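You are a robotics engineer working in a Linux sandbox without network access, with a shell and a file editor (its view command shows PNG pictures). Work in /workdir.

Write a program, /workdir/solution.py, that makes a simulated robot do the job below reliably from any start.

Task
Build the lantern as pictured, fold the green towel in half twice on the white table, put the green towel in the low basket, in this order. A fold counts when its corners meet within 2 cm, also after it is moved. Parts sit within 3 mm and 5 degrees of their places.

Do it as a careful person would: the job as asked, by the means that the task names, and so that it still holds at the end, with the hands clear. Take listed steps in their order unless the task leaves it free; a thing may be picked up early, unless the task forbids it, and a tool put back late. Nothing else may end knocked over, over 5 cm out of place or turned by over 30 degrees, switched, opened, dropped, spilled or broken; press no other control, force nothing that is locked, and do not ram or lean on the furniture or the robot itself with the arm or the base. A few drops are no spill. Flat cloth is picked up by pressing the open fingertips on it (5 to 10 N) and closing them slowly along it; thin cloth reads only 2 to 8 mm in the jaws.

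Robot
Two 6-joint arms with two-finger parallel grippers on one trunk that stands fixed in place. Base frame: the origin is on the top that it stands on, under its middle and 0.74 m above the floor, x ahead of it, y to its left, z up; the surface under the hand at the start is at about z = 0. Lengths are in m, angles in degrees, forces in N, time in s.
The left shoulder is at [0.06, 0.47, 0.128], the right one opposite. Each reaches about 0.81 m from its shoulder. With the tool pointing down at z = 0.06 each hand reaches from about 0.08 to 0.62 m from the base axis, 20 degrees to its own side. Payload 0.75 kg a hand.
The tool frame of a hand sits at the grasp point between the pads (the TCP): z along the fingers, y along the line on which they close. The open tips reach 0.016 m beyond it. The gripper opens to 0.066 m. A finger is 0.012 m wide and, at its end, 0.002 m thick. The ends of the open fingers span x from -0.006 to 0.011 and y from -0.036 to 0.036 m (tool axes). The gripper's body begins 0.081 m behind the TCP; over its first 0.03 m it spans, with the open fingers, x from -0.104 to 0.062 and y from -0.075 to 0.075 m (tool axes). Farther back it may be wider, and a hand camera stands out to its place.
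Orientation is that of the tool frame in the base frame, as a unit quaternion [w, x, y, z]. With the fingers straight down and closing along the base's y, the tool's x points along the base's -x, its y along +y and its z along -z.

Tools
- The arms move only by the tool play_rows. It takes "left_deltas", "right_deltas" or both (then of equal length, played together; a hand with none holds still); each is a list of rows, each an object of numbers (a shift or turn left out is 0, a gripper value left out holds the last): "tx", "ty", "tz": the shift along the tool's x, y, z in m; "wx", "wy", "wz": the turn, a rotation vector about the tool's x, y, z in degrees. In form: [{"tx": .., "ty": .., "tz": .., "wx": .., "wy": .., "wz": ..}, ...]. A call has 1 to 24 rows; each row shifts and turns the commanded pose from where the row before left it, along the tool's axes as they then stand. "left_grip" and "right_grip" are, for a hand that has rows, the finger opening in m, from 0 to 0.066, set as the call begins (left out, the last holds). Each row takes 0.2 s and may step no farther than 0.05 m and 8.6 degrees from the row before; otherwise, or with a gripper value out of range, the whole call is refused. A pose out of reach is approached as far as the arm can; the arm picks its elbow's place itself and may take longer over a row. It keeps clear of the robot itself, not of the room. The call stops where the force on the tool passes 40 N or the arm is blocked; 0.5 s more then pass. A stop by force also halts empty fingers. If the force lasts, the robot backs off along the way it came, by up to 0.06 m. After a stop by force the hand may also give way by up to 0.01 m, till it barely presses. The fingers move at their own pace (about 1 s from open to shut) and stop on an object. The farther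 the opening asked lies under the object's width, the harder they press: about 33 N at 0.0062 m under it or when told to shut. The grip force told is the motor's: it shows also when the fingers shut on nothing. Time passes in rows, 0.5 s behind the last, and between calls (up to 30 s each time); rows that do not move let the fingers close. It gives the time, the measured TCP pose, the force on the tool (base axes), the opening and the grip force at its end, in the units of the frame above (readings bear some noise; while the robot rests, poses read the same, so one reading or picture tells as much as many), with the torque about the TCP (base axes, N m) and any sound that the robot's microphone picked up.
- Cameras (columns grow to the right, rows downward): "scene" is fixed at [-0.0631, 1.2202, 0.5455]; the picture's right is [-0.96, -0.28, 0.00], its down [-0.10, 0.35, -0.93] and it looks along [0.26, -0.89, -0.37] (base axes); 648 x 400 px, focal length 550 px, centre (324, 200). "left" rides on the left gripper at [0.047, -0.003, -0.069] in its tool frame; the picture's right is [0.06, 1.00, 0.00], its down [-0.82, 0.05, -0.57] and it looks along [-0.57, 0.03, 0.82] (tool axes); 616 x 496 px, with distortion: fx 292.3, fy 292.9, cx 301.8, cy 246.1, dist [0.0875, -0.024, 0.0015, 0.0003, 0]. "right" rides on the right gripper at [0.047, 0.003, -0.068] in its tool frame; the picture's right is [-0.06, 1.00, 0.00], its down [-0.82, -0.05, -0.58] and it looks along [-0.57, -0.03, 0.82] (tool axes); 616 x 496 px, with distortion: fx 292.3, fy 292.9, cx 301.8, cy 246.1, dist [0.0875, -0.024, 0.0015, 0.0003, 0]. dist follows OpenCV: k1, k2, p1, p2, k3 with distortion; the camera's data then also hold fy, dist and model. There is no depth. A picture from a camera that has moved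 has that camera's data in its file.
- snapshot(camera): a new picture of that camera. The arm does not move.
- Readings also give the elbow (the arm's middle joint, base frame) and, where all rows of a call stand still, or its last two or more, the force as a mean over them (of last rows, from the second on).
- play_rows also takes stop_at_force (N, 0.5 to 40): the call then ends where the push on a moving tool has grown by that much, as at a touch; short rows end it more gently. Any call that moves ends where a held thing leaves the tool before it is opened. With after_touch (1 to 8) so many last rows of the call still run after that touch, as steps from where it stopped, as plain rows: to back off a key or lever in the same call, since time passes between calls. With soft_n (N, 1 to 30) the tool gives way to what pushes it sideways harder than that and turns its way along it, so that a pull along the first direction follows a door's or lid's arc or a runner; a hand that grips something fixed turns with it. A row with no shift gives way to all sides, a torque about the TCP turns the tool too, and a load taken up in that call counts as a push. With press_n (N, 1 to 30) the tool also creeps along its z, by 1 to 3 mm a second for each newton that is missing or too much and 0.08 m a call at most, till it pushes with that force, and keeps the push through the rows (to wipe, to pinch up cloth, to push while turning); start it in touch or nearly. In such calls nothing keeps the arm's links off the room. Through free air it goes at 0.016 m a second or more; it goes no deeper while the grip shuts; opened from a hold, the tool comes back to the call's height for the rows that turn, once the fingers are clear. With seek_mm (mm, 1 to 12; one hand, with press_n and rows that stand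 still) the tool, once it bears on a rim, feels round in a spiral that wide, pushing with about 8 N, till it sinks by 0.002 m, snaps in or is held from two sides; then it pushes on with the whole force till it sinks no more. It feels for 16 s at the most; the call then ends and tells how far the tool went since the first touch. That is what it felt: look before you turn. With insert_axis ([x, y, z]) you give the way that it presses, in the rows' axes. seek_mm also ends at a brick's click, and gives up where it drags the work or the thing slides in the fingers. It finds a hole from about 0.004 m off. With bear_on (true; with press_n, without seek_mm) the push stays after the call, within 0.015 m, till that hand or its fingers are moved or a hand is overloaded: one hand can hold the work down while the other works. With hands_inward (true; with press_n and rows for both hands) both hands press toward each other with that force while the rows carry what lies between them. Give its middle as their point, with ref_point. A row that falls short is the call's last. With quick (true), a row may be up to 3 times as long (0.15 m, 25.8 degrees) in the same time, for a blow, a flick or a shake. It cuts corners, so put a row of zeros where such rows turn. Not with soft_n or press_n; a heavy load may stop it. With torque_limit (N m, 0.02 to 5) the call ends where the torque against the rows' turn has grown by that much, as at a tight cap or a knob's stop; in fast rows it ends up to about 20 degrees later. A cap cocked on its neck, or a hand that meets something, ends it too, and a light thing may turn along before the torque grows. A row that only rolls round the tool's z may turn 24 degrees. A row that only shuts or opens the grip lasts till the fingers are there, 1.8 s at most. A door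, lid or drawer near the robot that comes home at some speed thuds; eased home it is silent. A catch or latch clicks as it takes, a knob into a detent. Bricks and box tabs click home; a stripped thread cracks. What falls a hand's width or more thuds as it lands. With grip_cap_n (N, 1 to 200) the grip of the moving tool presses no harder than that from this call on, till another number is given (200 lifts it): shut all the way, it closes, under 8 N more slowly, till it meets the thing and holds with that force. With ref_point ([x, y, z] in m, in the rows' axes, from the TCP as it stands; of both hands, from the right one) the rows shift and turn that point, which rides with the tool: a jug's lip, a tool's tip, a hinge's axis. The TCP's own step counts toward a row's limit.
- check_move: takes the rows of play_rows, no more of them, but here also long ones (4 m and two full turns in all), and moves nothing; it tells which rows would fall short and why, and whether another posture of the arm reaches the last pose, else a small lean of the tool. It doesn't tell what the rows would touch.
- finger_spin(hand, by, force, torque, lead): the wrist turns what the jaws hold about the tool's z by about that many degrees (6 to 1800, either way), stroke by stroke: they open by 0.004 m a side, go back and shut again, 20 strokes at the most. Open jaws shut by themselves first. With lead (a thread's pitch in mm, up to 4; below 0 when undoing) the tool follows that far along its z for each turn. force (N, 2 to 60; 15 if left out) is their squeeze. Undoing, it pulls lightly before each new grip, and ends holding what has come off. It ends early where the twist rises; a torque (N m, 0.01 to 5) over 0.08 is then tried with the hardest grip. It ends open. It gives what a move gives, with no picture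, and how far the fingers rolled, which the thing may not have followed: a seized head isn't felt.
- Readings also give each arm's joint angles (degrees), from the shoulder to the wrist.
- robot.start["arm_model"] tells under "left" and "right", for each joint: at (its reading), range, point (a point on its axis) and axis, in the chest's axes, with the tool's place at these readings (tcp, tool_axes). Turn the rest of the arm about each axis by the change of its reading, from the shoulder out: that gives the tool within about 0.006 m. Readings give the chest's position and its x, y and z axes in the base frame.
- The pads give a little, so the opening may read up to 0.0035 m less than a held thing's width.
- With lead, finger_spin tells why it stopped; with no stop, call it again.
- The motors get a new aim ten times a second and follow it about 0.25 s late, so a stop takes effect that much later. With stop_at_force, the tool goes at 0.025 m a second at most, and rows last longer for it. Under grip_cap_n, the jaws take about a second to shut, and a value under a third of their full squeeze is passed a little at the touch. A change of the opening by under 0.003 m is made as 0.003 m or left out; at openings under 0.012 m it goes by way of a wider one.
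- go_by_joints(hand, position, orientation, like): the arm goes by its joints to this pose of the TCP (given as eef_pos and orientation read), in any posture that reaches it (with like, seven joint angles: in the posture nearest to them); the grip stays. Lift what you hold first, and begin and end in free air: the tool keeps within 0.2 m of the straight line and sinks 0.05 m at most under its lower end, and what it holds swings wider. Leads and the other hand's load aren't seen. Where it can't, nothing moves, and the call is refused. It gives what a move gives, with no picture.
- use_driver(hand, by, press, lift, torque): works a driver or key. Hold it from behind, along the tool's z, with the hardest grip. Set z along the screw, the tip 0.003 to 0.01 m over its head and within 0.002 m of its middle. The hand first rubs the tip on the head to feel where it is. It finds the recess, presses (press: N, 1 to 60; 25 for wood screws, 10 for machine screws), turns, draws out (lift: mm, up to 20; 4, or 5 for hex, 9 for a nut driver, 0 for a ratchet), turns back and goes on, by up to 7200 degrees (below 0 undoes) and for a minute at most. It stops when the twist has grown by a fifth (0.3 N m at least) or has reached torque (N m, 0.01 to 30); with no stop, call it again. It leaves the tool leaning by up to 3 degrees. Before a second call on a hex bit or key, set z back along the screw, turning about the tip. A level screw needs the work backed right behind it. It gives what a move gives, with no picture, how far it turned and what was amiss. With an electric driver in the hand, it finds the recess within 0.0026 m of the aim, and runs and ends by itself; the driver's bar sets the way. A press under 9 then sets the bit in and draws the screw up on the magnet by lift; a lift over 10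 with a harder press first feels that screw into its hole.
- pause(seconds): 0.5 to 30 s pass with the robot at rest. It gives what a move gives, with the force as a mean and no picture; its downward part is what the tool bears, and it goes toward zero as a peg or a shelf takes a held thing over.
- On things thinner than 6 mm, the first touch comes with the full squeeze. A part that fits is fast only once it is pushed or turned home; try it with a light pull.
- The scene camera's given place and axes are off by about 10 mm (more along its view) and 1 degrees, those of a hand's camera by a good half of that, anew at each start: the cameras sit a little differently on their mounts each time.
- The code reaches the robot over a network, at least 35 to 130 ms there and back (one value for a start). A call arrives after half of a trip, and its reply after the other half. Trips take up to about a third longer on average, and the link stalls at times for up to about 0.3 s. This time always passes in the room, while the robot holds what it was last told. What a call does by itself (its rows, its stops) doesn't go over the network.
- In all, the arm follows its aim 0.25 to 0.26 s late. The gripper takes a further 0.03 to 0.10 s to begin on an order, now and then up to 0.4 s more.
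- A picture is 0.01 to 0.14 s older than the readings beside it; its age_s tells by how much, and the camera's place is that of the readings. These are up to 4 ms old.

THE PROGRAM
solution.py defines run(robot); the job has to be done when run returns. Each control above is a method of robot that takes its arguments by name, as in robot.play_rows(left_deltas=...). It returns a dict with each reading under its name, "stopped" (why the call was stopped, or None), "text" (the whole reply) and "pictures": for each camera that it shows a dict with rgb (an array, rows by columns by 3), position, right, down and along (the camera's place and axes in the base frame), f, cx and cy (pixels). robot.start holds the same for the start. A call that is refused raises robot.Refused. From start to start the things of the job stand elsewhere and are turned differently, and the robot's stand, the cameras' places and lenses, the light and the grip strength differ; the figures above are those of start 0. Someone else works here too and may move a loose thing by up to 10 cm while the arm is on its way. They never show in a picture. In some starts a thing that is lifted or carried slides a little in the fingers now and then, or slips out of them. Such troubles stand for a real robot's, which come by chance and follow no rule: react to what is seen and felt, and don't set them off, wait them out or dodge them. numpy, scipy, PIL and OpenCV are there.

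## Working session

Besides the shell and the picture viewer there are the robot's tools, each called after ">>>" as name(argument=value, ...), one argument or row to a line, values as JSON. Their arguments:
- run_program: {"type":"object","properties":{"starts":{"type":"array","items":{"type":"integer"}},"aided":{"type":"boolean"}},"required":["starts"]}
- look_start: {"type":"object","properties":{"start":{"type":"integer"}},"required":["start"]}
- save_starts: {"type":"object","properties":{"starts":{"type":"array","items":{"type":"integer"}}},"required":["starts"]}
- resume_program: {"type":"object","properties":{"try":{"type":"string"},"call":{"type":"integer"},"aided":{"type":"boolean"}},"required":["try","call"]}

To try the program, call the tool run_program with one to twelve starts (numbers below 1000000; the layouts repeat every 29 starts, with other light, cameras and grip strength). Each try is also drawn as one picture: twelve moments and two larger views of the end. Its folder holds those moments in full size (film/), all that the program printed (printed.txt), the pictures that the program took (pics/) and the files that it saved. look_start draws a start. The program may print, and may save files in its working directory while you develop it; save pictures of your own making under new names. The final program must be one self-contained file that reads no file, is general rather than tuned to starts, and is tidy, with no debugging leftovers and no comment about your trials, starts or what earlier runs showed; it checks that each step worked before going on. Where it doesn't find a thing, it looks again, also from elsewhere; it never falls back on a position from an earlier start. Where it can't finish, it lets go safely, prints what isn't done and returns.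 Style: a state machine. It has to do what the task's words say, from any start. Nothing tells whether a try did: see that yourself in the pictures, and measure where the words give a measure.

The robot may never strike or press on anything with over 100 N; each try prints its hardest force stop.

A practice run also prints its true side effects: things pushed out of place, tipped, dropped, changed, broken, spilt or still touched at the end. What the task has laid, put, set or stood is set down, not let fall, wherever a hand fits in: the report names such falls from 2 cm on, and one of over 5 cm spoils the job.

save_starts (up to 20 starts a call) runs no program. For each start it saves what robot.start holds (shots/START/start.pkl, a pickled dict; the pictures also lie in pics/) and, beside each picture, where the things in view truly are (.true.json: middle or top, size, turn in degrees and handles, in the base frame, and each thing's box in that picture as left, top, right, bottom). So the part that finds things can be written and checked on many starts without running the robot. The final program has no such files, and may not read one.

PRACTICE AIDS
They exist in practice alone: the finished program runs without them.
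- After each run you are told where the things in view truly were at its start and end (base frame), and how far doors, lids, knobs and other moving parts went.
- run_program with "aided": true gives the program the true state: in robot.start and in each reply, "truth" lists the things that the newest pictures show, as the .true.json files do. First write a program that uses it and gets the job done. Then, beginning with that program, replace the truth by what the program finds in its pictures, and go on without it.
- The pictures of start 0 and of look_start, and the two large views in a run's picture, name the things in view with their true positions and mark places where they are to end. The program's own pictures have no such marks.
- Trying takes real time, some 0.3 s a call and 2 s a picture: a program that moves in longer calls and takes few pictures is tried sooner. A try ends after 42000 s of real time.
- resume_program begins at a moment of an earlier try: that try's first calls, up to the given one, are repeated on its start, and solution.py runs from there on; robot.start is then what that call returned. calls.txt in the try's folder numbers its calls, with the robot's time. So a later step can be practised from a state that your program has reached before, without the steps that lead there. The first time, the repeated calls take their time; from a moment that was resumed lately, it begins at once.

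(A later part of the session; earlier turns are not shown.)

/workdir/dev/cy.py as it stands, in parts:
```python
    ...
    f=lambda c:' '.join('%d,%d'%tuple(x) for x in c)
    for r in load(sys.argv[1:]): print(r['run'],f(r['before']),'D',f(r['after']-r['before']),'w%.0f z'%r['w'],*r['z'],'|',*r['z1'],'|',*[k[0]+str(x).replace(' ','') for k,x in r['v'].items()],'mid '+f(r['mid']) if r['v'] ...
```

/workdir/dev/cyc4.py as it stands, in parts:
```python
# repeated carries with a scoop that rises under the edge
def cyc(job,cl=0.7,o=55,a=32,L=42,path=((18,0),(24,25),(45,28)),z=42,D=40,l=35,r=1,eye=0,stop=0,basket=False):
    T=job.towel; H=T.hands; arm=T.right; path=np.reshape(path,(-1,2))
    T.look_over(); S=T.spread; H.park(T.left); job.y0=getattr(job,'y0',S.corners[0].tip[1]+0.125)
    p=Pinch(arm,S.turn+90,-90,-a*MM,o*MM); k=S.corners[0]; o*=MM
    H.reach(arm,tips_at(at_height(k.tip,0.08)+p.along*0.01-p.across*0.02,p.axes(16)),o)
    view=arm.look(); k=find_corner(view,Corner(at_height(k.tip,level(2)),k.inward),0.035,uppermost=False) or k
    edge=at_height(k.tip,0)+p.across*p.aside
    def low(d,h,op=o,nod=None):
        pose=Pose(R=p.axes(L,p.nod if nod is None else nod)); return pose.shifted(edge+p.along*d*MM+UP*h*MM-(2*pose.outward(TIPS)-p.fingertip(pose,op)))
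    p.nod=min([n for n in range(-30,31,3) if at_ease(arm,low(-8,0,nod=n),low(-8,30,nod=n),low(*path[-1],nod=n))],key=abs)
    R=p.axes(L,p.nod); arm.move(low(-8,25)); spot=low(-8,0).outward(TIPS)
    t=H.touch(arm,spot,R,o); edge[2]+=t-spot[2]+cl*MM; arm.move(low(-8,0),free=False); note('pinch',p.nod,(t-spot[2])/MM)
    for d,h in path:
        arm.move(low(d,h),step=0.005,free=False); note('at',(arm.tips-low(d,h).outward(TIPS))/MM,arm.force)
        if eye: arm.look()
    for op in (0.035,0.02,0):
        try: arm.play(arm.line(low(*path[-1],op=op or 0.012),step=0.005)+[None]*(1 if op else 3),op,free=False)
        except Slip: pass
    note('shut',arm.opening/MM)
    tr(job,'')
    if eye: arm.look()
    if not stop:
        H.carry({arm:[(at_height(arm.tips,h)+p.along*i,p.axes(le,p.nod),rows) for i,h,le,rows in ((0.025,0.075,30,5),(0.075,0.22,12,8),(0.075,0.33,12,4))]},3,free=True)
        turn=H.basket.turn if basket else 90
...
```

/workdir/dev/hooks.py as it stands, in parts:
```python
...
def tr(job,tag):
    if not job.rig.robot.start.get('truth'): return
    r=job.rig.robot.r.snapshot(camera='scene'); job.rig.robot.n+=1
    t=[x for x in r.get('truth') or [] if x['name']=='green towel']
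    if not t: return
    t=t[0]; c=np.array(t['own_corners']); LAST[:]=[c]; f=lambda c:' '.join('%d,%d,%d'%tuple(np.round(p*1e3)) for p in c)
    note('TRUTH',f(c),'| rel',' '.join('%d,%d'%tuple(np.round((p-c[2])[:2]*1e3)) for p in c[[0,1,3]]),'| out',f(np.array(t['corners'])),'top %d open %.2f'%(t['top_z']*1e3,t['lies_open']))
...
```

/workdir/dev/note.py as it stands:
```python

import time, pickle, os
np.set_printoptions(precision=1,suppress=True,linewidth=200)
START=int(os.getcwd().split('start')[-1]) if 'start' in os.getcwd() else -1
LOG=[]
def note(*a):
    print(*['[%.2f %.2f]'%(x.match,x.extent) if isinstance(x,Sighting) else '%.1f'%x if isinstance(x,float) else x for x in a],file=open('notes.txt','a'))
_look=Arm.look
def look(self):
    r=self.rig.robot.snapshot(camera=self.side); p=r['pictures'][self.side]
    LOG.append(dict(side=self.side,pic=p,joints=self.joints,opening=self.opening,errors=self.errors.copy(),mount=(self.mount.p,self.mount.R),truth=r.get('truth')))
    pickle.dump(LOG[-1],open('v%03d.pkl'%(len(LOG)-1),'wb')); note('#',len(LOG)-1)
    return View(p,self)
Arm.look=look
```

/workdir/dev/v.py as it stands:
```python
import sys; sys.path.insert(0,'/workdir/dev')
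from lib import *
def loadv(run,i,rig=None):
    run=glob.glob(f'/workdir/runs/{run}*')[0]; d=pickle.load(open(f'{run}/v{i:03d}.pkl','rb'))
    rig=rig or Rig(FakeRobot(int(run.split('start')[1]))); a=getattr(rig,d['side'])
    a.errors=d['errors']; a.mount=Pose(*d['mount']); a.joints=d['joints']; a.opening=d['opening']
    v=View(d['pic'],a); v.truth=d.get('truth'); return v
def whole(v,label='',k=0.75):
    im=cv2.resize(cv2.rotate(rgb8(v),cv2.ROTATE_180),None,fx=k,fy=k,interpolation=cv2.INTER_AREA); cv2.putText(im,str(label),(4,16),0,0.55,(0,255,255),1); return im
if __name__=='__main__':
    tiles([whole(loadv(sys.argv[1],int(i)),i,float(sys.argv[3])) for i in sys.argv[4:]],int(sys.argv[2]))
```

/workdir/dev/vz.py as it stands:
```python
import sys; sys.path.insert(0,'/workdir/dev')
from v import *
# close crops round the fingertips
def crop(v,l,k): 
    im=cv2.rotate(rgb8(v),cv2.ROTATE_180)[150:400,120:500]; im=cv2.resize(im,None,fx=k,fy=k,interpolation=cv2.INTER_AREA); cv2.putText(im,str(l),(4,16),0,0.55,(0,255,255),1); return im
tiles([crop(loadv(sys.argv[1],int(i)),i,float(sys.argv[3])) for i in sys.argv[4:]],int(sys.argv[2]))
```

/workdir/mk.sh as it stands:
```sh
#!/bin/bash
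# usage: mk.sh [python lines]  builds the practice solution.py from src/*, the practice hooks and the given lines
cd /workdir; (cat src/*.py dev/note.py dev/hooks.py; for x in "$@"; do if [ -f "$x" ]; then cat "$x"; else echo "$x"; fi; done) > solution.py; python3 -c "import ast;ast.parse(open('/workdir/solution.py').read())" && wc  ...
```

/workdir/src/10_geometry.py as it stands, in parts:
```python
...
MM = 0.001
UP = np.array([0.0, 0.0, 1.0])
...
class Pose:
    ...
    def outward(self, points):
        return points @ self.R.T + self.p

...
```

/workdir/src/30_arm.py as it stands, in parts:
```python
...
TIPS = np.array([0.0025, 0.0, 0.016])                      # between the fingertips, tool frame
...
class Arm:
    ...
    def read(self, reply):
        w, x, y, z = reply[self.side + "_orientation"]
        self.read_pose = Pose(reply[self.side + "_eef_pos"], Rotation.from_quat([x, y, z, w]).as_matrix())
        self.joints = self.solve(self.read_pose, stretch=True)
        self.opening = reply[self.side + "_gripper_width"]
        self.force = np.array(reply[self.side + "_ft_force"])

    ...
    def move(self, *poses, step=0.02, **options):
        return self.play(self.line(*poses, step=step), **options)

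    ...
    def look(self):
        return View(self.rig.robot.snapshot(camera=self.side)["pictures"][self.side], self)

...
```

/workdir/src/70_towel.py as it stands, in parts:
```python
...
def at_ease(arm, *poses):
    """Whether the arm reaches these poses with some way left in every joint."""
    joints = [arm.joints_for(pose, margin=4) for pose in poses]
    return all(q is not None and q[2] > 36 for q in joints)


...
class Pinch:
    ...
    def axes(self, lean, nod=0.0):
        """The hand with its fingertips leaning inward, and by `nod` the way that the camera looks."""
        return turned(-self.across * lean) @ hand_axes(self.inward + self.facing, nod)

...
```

```bash
cd /workdir && python3 dev/cy.py 098 | cut -c1-170; grep -E "TROU|pinned|shut|^#" runs/098_start130/notes.txt | cut -d'|' -f1 | tr '\n' ';' | tr -s ' ' | cut -c1-600
```

```text
130 5,8 5,7 9,-1 D -14,-19 -11,11 -13,20 w10 z 12 15 20 57 | 3 8 16 34 | p1 S40 e1 
130 -9,-11 -6,18 -4,19 D -2,18 -8,-9 -14,-15 w11 z 16 18 25 59 | 3 4 11 20 | p1 S40 e1 
130 -11,7 -14,9 -18,4 D -7,13 -6,19 -9,25 w12 z 7 16 25 59 | 3 3 14 29 | p1 S40 e1 
130 -18,20 -20,28 -27,29 D 4,19 5,12 3,11 w12 z 11 17 26 58 | 3 3 12 25 | p1 S40 
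130 -14,39 -15,40 -24,40 D 2,-1 0,-1 -2,-3 w12 z 10 15 22 45 | 3 3 13 23 | p1 S40 
130 -12,38 -15,39 -26,37 D 0,-2 -1,-1 -3,0 w13 z 10 7 15 38 | 3 3 15 22 | p1 S40 
# 0;# 1;# 2;shut 10.5;# 3;# 4;pinned [1.2 1.8 4.9];# 5;# 6;# 7;# 8;# 9;shut 10.9;# 10;# 11;pinned [2.3 1.8 3.5];# 12;# 13;# 14;# 15;# 16;shut 12.5;# 17;# 18;pinned [2. 1.3 5.4];# 19;# 20;# 21;# 22;# 23;# 24;shut 11.7;pinned [ 1.2 -0.1 3.2];# 25;# 26;# 27;shut 12.5;pinned [1.3 0.7 3.8];# 28;# 29;# 30;shut 12.9;pinned [1.4 0.1 3.8];
```

```bash
cd /workdir && python3 dev/vz.py 098 4 0.85 3 4 5 6 10 11 12 13 17 18 19 20
```

```text
(no output)
```

View /workdir/out/m.png

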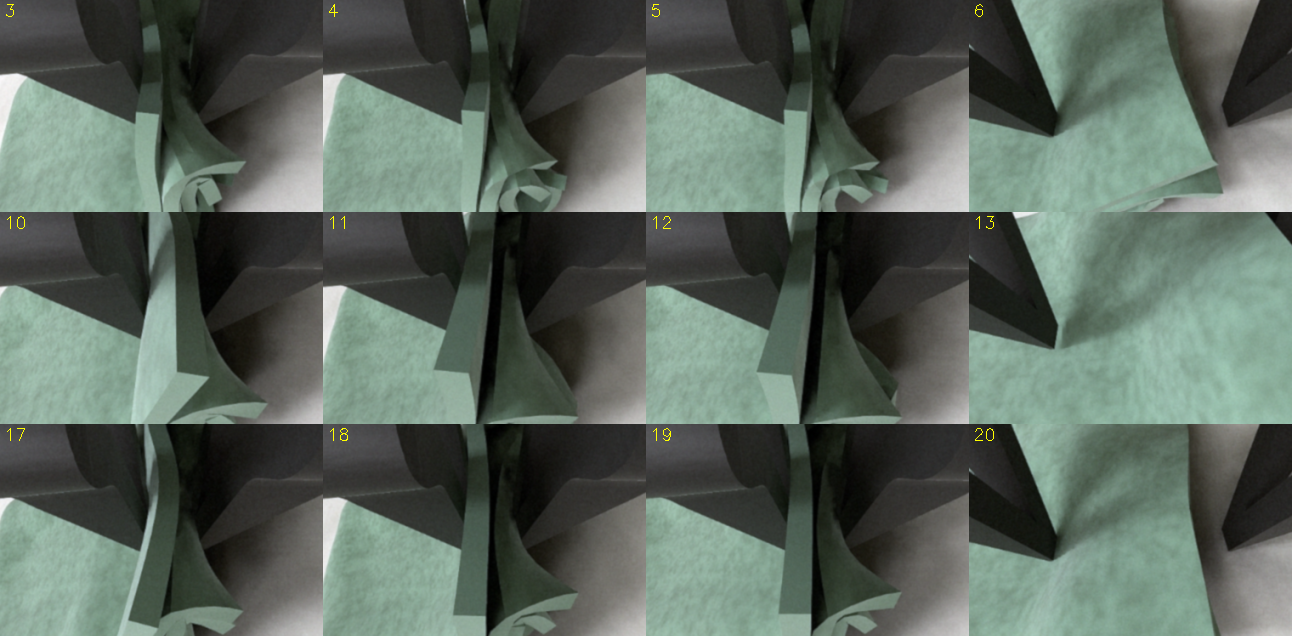

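```bash
cd /workdir && python3 - <<'EOF'
s=open('dev/cyc4.py').read()
s=s.replace("path=np.reshape(path,(-1,2))","path=np.reshape(path,(-1,3))")
s=s.replace("def low(d,h,op=o,nod=None):","def low(d,h,s=0,op=o,nod=None):").replace("edge+p.along*d*MM+UP*h*MM","edge+p.along*d*MM+UP*h*MM-p.across*s*MM")
s=s.replace("at_ease(arm,low(-8,0,nod=n),low(-8,30,nod=n),low(*path[-1],nod=n))","at_ease(arm,low(-8,0,s0,nod=n),low(-8,30,s0,nod=n),low(*path[-1],nod=n))")
s=s.replace("R=p.axes(L,p.nod); arm.move(low(-8,25)); spot=low(-8,0).outward(TIPS)","R=p.axes(L,p.nod); arm.move(low(-8,25,s0)); spot=low(-8,0,s0).outward(TIPS)")
s=s.replace("arm.move(low(-8,0),free=False)","arm.move(low(-8,0,s0),free=False)").replace("for d,h in path:","for d,h,s in path:").replace("low(d,h)","low(d,h,s)")
s=s.replace("def cyc(job,cl=0.7,","def cyc(job,cl=0.7,s0=80,")
s=s.replace("if eye: arm.look()\n    for op","if eye: arm.look(); tr(job,'') if 0 else 0\n    for op")
open('dev/cyc4.py','w').write(s)
EOF
./mk.sh dev/cyc4.py "RESUME=('078_start130',378)" "P=((3,0,72),(13,0,45),(21,0,22),(28,0,0))" "VARIANTS=[dict(eye=1,stop=1,cl=-1,path=P),dict(eye=1,stop=1,cl=-2.5,path=P),dict(eye=1,stop=1,cl=-1.5,s0=-10,path=((5,0,0),(12,0,50),(20,0,10),(27,0,-5)))]"
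```

```text
2171 solution.py
```

>>> resume_program(
  try="078_start130",
  call=378,
  aided=true,
)

```text
start 130: the program ran to its end; ended at 731 s after 79 calls; force stops 1, the hardest at 40 N; side effects: none; picture: runs/099_start130/film.png
truly, at the start (base frame, m): lantern foot middle [0.416, 0.208, 0.015], turned -89.0 degrees; lantern cup middle [0.208, 0.188, 0.007], turned -88.0 degrees; lantern tealight middle [0.214, 0.041, 0.009], turned 145.0 degrees; lantern glass middle [0.154, 0.304, 0.035], turned 5.0 degrees; lantern band middle [0.316, 0.342, 0.008], turned 150.0 degrees; lantern crown middle [0.524, 0.315, 0.013], turned 101.0 degrees; green towel middle [0.388, -0.112, 0.004], its own corners [[0.251, -0.344, 0.003], [0.394, -0.221, 0.008], [0.509, 0.128, 0.003], [0.42, -0.054, 0.008]], 81% lying open; white table top [0.35, -0.1, 0.0], turned -90.0 degrees; leaflet middle [0.654, -0.117, 0.133], turned -86.0 degrees; low basket middle [0.405, -0.469, 0.034], turned -91.0 degrees; laundry powder box middle [0.7, 0.25, 0.118], turned -90.0 degrees
truly, at the end (base frame, m): lantern foot middle [0.404, 0.434, 0.015], turned -57.0 degrees; lantern glass middle [0.404, 0.435, 0.059], turned 61.0 degrees; lantern band middle [0.405, 0.435, 0.032], turned 172.0 degrees; lantern crown middle [0.405, 0.435, 0.1], turned -137.0 degrees; green towel middle [0.262, -0.063, 0.013], its own corners [[0.187, -0.162, 0.003], [0.193, -0.172, 0.005], [0.195, -0.172, 0.013], [0.198, -0.169, 0.022]], 27% lying open; white table top [0.35, -0.1, 0.0], turned -90.0 degrees; low basket top [0.405, -0.469, 0.004], turned -91.0 degrees; low basket middle [0.405, -0.469, 0.034], turned -91.0 degrees; parts bin middle [0.395,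 -0.66, 0.063], turned -90.0 degrees; lid middle [0.7, -0.45, 0.249], turned -90.0 degrees; parts bin middle [0.65, 0.46, 0.063], turned -90.0 degrees; washing machine start button middle [0.213, 0.745, 0.021], slid to -0.0 (shut 0.0, open 0.002); fabric softener middle [0.7, -0.45, 0.132], turned -90.0 degrees
truly, parts that move: washing machine start button slides from 0 (shut) to 2 (open) mm: -0 at the start, -0 to -0 on the way, -0 at the end
Done.
```

```bash
cd /workdir && python3 dev/cy.py 099 | cut -c1-100; grep -E "TROU|pinch|shut|^at|^#" runs/099_start130/notes.txt | cut -d'|' -f1 | tr '\n' ';' | tr -s ' ' | cut -c1-900; python3 dev/vz.py 099 5 0.7 3 4 5 6 7 11 12 13 14 15 19 20 21 22 23
```

```text
130 5,8 5,7 9,-1 D 0,2 2,2 1,7 w10 z 7 23 33 42 | 3 5 13 23 | e1 s1 c-1 p((3,0,72),(13,0,45),(21,0,2
130 5,10 7,9 10,6 D 1,0 1,1 1,1 w10 z 6 26 34 42 | 3 5 13 22 | e1 s1 c-2.5 p((3,0,72),(13,0,45),(21,
   130 TROUBLE stopped in row 4 (right hand): the force on the tool passed its limit at
# 0;# 1;# 2;pinch 0 2.1;at [ 0.9 -0.5 1.1] [ 3.7 3.2 -2.4];# 3;at [ 3.3 -1. 1.1] [ 5.3 2.5 -1.8];# 4;at [ 3.7 -1.3 1.1] [ 5.2 2.7 -2.6];# 5;at [ 4.5 -0.4 1.6] [ 5.4 3.4 -2.1];# 6;shut 10.1;# 7;# 8;# 9;# 10;pinch 0 2.1;at [ 8.6 -8.3 2.6] [ -3.4 -14.4 16.1];# 11;at [ 8.4 -2.8 2.7] [ 5.9 0. -0.2];# 12;at [ 7.1 -2.5 3. ] [6. 1.1 0. ];# 13;at [ 9.3 -2.3 3.2] [ 5.9 1.5 -1. ];# 14;shut 10.1;# 15;# 16;# 17;# 18;pinch 0 2.6;TROUBLE stopped in row 4 (right hand): the force on the tool passed its limit at 40 N (the readings are from after the stop);Traceback (most recent call last):
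  File "/workdir/dev/vz.py", line 6, in <module>
    tiles([crop(loadv(sys.argv[1],int(i)),i,float(sys.argv[3])) for i in sys.argv[4:]],int(sys.argv[2]))
                ~~~~~^^^^^^^^^^^^^^^^^^^^
  File "/workdir/dev/v.py", line 4, in loadv
    run=glob.glob(f'/workdir/runs/{run}*')[0]; d=pickle.load(open(f'{run}/v{i:03d}.pkl','rb'))
                                                             ~~~~^^^^^^^^^^^^^^^^^^^^^^^^^^^^
FileNotFoundError: [Errno 2] No such file or directory: '/workdir/runs/099_start130/v019.pkl'
```

View /workdir/out/m.png

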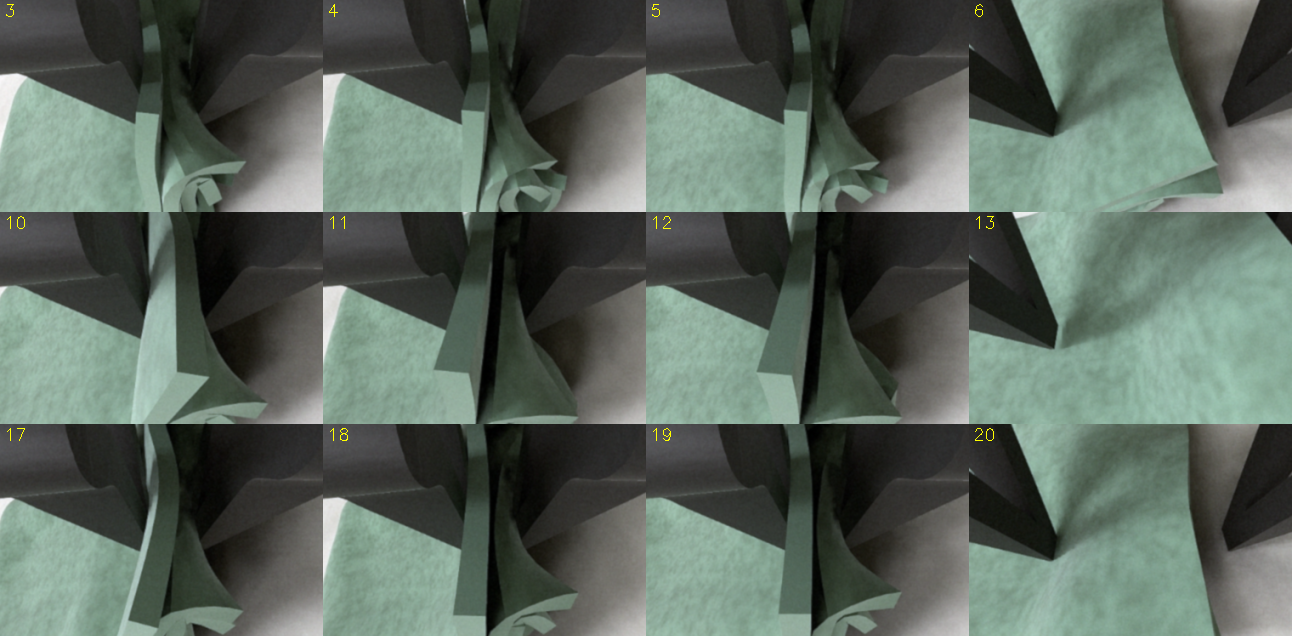

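```bash
cd /workdir && python3 dev/vz.py 099 5 0.7 3 4 5 6 7 11 12 13 14 15
```

```text
(no output)
```

View /workdir/out/m.png

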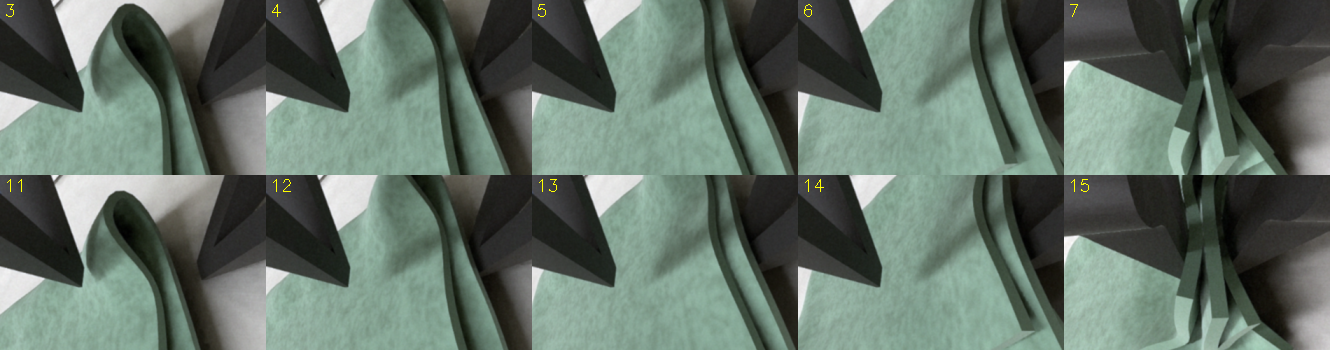

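```bash
cd /workdir && sed -i 's/low(-8,/low(-5,/g' dev/cyc4.py && ./mk.sh dev/cyc4.py "RESUME=('078_start130',378)" "P=((8,0,55),(22,0,22),(34,0,0))" "VARIANTS=[dict(cl=-1,s0=88,path=P,eye=int(i<2),z=z) for i,z in enumerate((42,42,42,25,25,25,25))]" && sed -i "s/for k,x in r\['v'\].items()\]/for k,x in r['v'].items() if k not in ('path','eye')]/" dev/cy.py
```

```text
2171 solution.py
```

>>> resume_program(
  try="078_start130",
  call=378,
  aided=true,
)

```text
start 130: the program ran to its end; ended at 833 s after 127 calls; force stops 0; side effects: none; picture: runs/100_start130/film.png
truly, at the start (base frame, m): lantern foot middle [0.416, 0.208, 0.015], turned -89.0 degrees; lantern cup middle [0.208, 0.188, 0.007], turned -88.0 degrees; lantern tealight middle [0.214, 0.041, 0.009], turned 145.0 degrees; lantern glass middle [0.154, 0.304, 0.035], turned 5.0 degrees; lantern band middle [0.316, 0.342, 0.008], turned 150.0 degrees; lantern crown middle [0.524, 0.315, 0.013], turned 101.0 degrees; green towel middle [0.388, -0.112, 0.004], its own corners [[0.251, -0.344, 0.003], [0.394, -0.221, 0.008], [0.509, 0.128, 0.003], [0.42, -0.054, 0.008]], 81% lying open; white table top [0.35, -0.1, 0.0], turned -90.0 degrees; leaflet middle [0.654, -0.117, 0.133], turned -86.0 degrees; low basket middle [0.405, -0.469, 0.034], turned -91.0 degrees; laundry powder box middle [0.7, 0.25, 0.118], turned -90.0 degrees
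truly, at the end (base frame, m): lantern foot middle [0.404, 0.434, 0.015], turned -57.0 degrees; lantern glass middle [0.404, 0.435, 0.059], turned 61.0 degrees; lantern band middle [0.405, 0.435, 0.032], turned 172.0 degrees; lantern crown middle [0.405, 0.435, 0.1], turned -137.0 degrees; green towel middle [0.258, -0.054, 0.015], its own corners [[0.246, -0.098, 0.003], [0.161, -0.14, 0.003], [0.163, -0.126, 0.017], [0.16, -0.125, 0.027]], 27% lying open; white table top [0.35, -0.1, 0.0], turned -90.0 degrees; low basket top [0.405, -0.469, 0.004], turned -91.0 degrees; low basket middle [0.405, -0.469, 0.034], turned -91.0 degrees; parts bin middle [0.395, -0.66, 0.063], turned -90.0 degrees; lid middle [0.7, -0.45, 0.249], turned -90.0 degrees; parts bin middle [0.65, 0.46, 0.063], turned -90.0 degrees; washing machine start button middle [0.213, 0.745, 0.021], slid to -0.0 (shut 0.0, open 0.002); fabric softener middle [0.7, -0.45, 0.132], turned -90.0 degrees
truly, parts that move: washing machine start button slides from 0 (shut) to 2 (open) mm: -0 at the start, -0 to -0 on the way, -0 at the end
Done.
```

```bash
cd /workdir && python3 dev/cy.py 100 | cut -c1-120; grep -E "TROU|pinch|shut|^#" runs/100_start130/notes.txt | cut -d'|' -f1 | tr '\n' ';' | tr -s ' ' | cut -c1-500; grep ^at runs/100_start130/notes.txt | head -6
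```

```text
130 5,8 5,7 9,-1 D 2,6 1,-1 -3,0 w10 z 11 27 35 45 | 3 5 15 22 | c-1 s88 z42 
130 7,14 6,6 6,-1 D 8,0 7,-5 4,-7 w10 z 5 24 29 42 | 3 7 16 22 | c-1 s88 z42 
130 15,14 13,1 10,-8 D 8,2 12,0 7,-1 w11 z 7 31 32 36 | 3 4 15 22 | c-1 s88 z42 
130 23,16 25,1 17,-9 D -108,26 -108,27 -103,36 w7 z 3 3 15 23 | 3 3 17 27 | c-1 s88 z25 
# 0;# 1;# 2;pinch 0 2.1;# 3;# 4;# 5;shut 9.7;# 6;# 7;# 8;# 9;# 10;# 11;pinch 0 1.8;# 12;# 13;# 14;shut 10.1;# 15;# 16;# 17;# 18;# 19;pinch 0 1.9;shut 10.9;# 20;# 21;# 22;pinch 0 6.3;shut 7.4;
at [1.5 0.1 1.2] [ 4.1  3.5 -1.8]
at [ 5.7 -1.8  1.3] [ 5.5  1.7 -0.8]
at [ 4.4 -1.   1.3] [ 4.4  2.8 -1.8]
at [ 2.8 -0.6  1.3] [ 5.3  2.9 -2.5]
at [ 6.1 -1.7  1.7] [ 4.   2.5 -1.6]
at [1.9 0.5 1.7] [ 4.   3.  -2.3]
```

```bash
cd /workdir && grep TRUTH runs/100_start130/notes.txt | cut -d'|' -f1,3 | cut -c7-130; python3 dev/vz.py 100 4 0.8 5 6 7 14 15 16 22
```

```text
199,-161,3 204,-169,5 204,-168,13 208,-160,22 | out 196,61,15 204,-169,5 339,-164,41 341,56,11 top 49 open 0.27
183,-156,11 188,-156,27 188,-151,35 196,-144,45 | out 183,-156,11 320,-171,43 344,46,13 200,65,16 top 53 open 0.26
195,-169,26 195,-165,49 196,-161,58 204,-154,71 | out 195,-169,26 328,-183,42 355,30,12 210,42,12 top 71 open 0.24
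192,-175,3 199,-189,5 198,-181,15 198,-174,22 | out 199,-189,5 337,-186,35 355,30,12 210,43,12 top 44 open 0.27
177,-171,5 186,-179,24 184,-169,29 191,-159,42 | out 177,-171,5 319,-194,35 354,21,13 211,41,14 top 45 open 0.25
198,-171,34 203,-170,56 201,-160,59 208,-147,71 | out 198,-171,34 334,-179,39 352,34,10 207,40,9 top 71 open 0.24
192,-180,3 207,-194,7 205,-181,16 202,-172,22 | out 192,-180,3 345,-180,31 352,35,9 207,40,9 top 38 open 0.27
194,-183,7 204,-183,31 203,-170,32 202,-166,36 | out 194,-183,7 338,-184,35 346,30,10 201,32,11 top 41 open 0.26
213,-172,38 222,-168,64 221,-158,63 220,-153,66 | out 197,34,5 213,-172,38 337,-183,17 341,45,5 top 66 open 0.25
204,-184,3 227,-200,4 229,-185,15 221,-175,22 | out 197,34,5 204,-184,3 354,-181,7 341,45,4 top 35 open 0.27
124,-121,3 143,-150,3 149,-137,15 150,-129,23 | out 124,-121,3 274,-173,31 350,21,5 216,74,11 top 42 open 0.27
248,-97,2 163,-139,3 165,-125,17 164,-125,28 | out 163,-139,3 280,-176,46 365,13,11 238,76,20 top 55 open 0.26
246,-98,3 161,-140,3 163,-126,17 160,-125,27 | out 161,-140,3 287,-185,17 366,12,8 238,78,19 top 39 open 0.27
246,-98,3 161,-140,3 163,-126,17 160,-125,27 | out 161,-140,3 287,-185,17 366,12,8 238,78,19 top 39 open 0.27
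```

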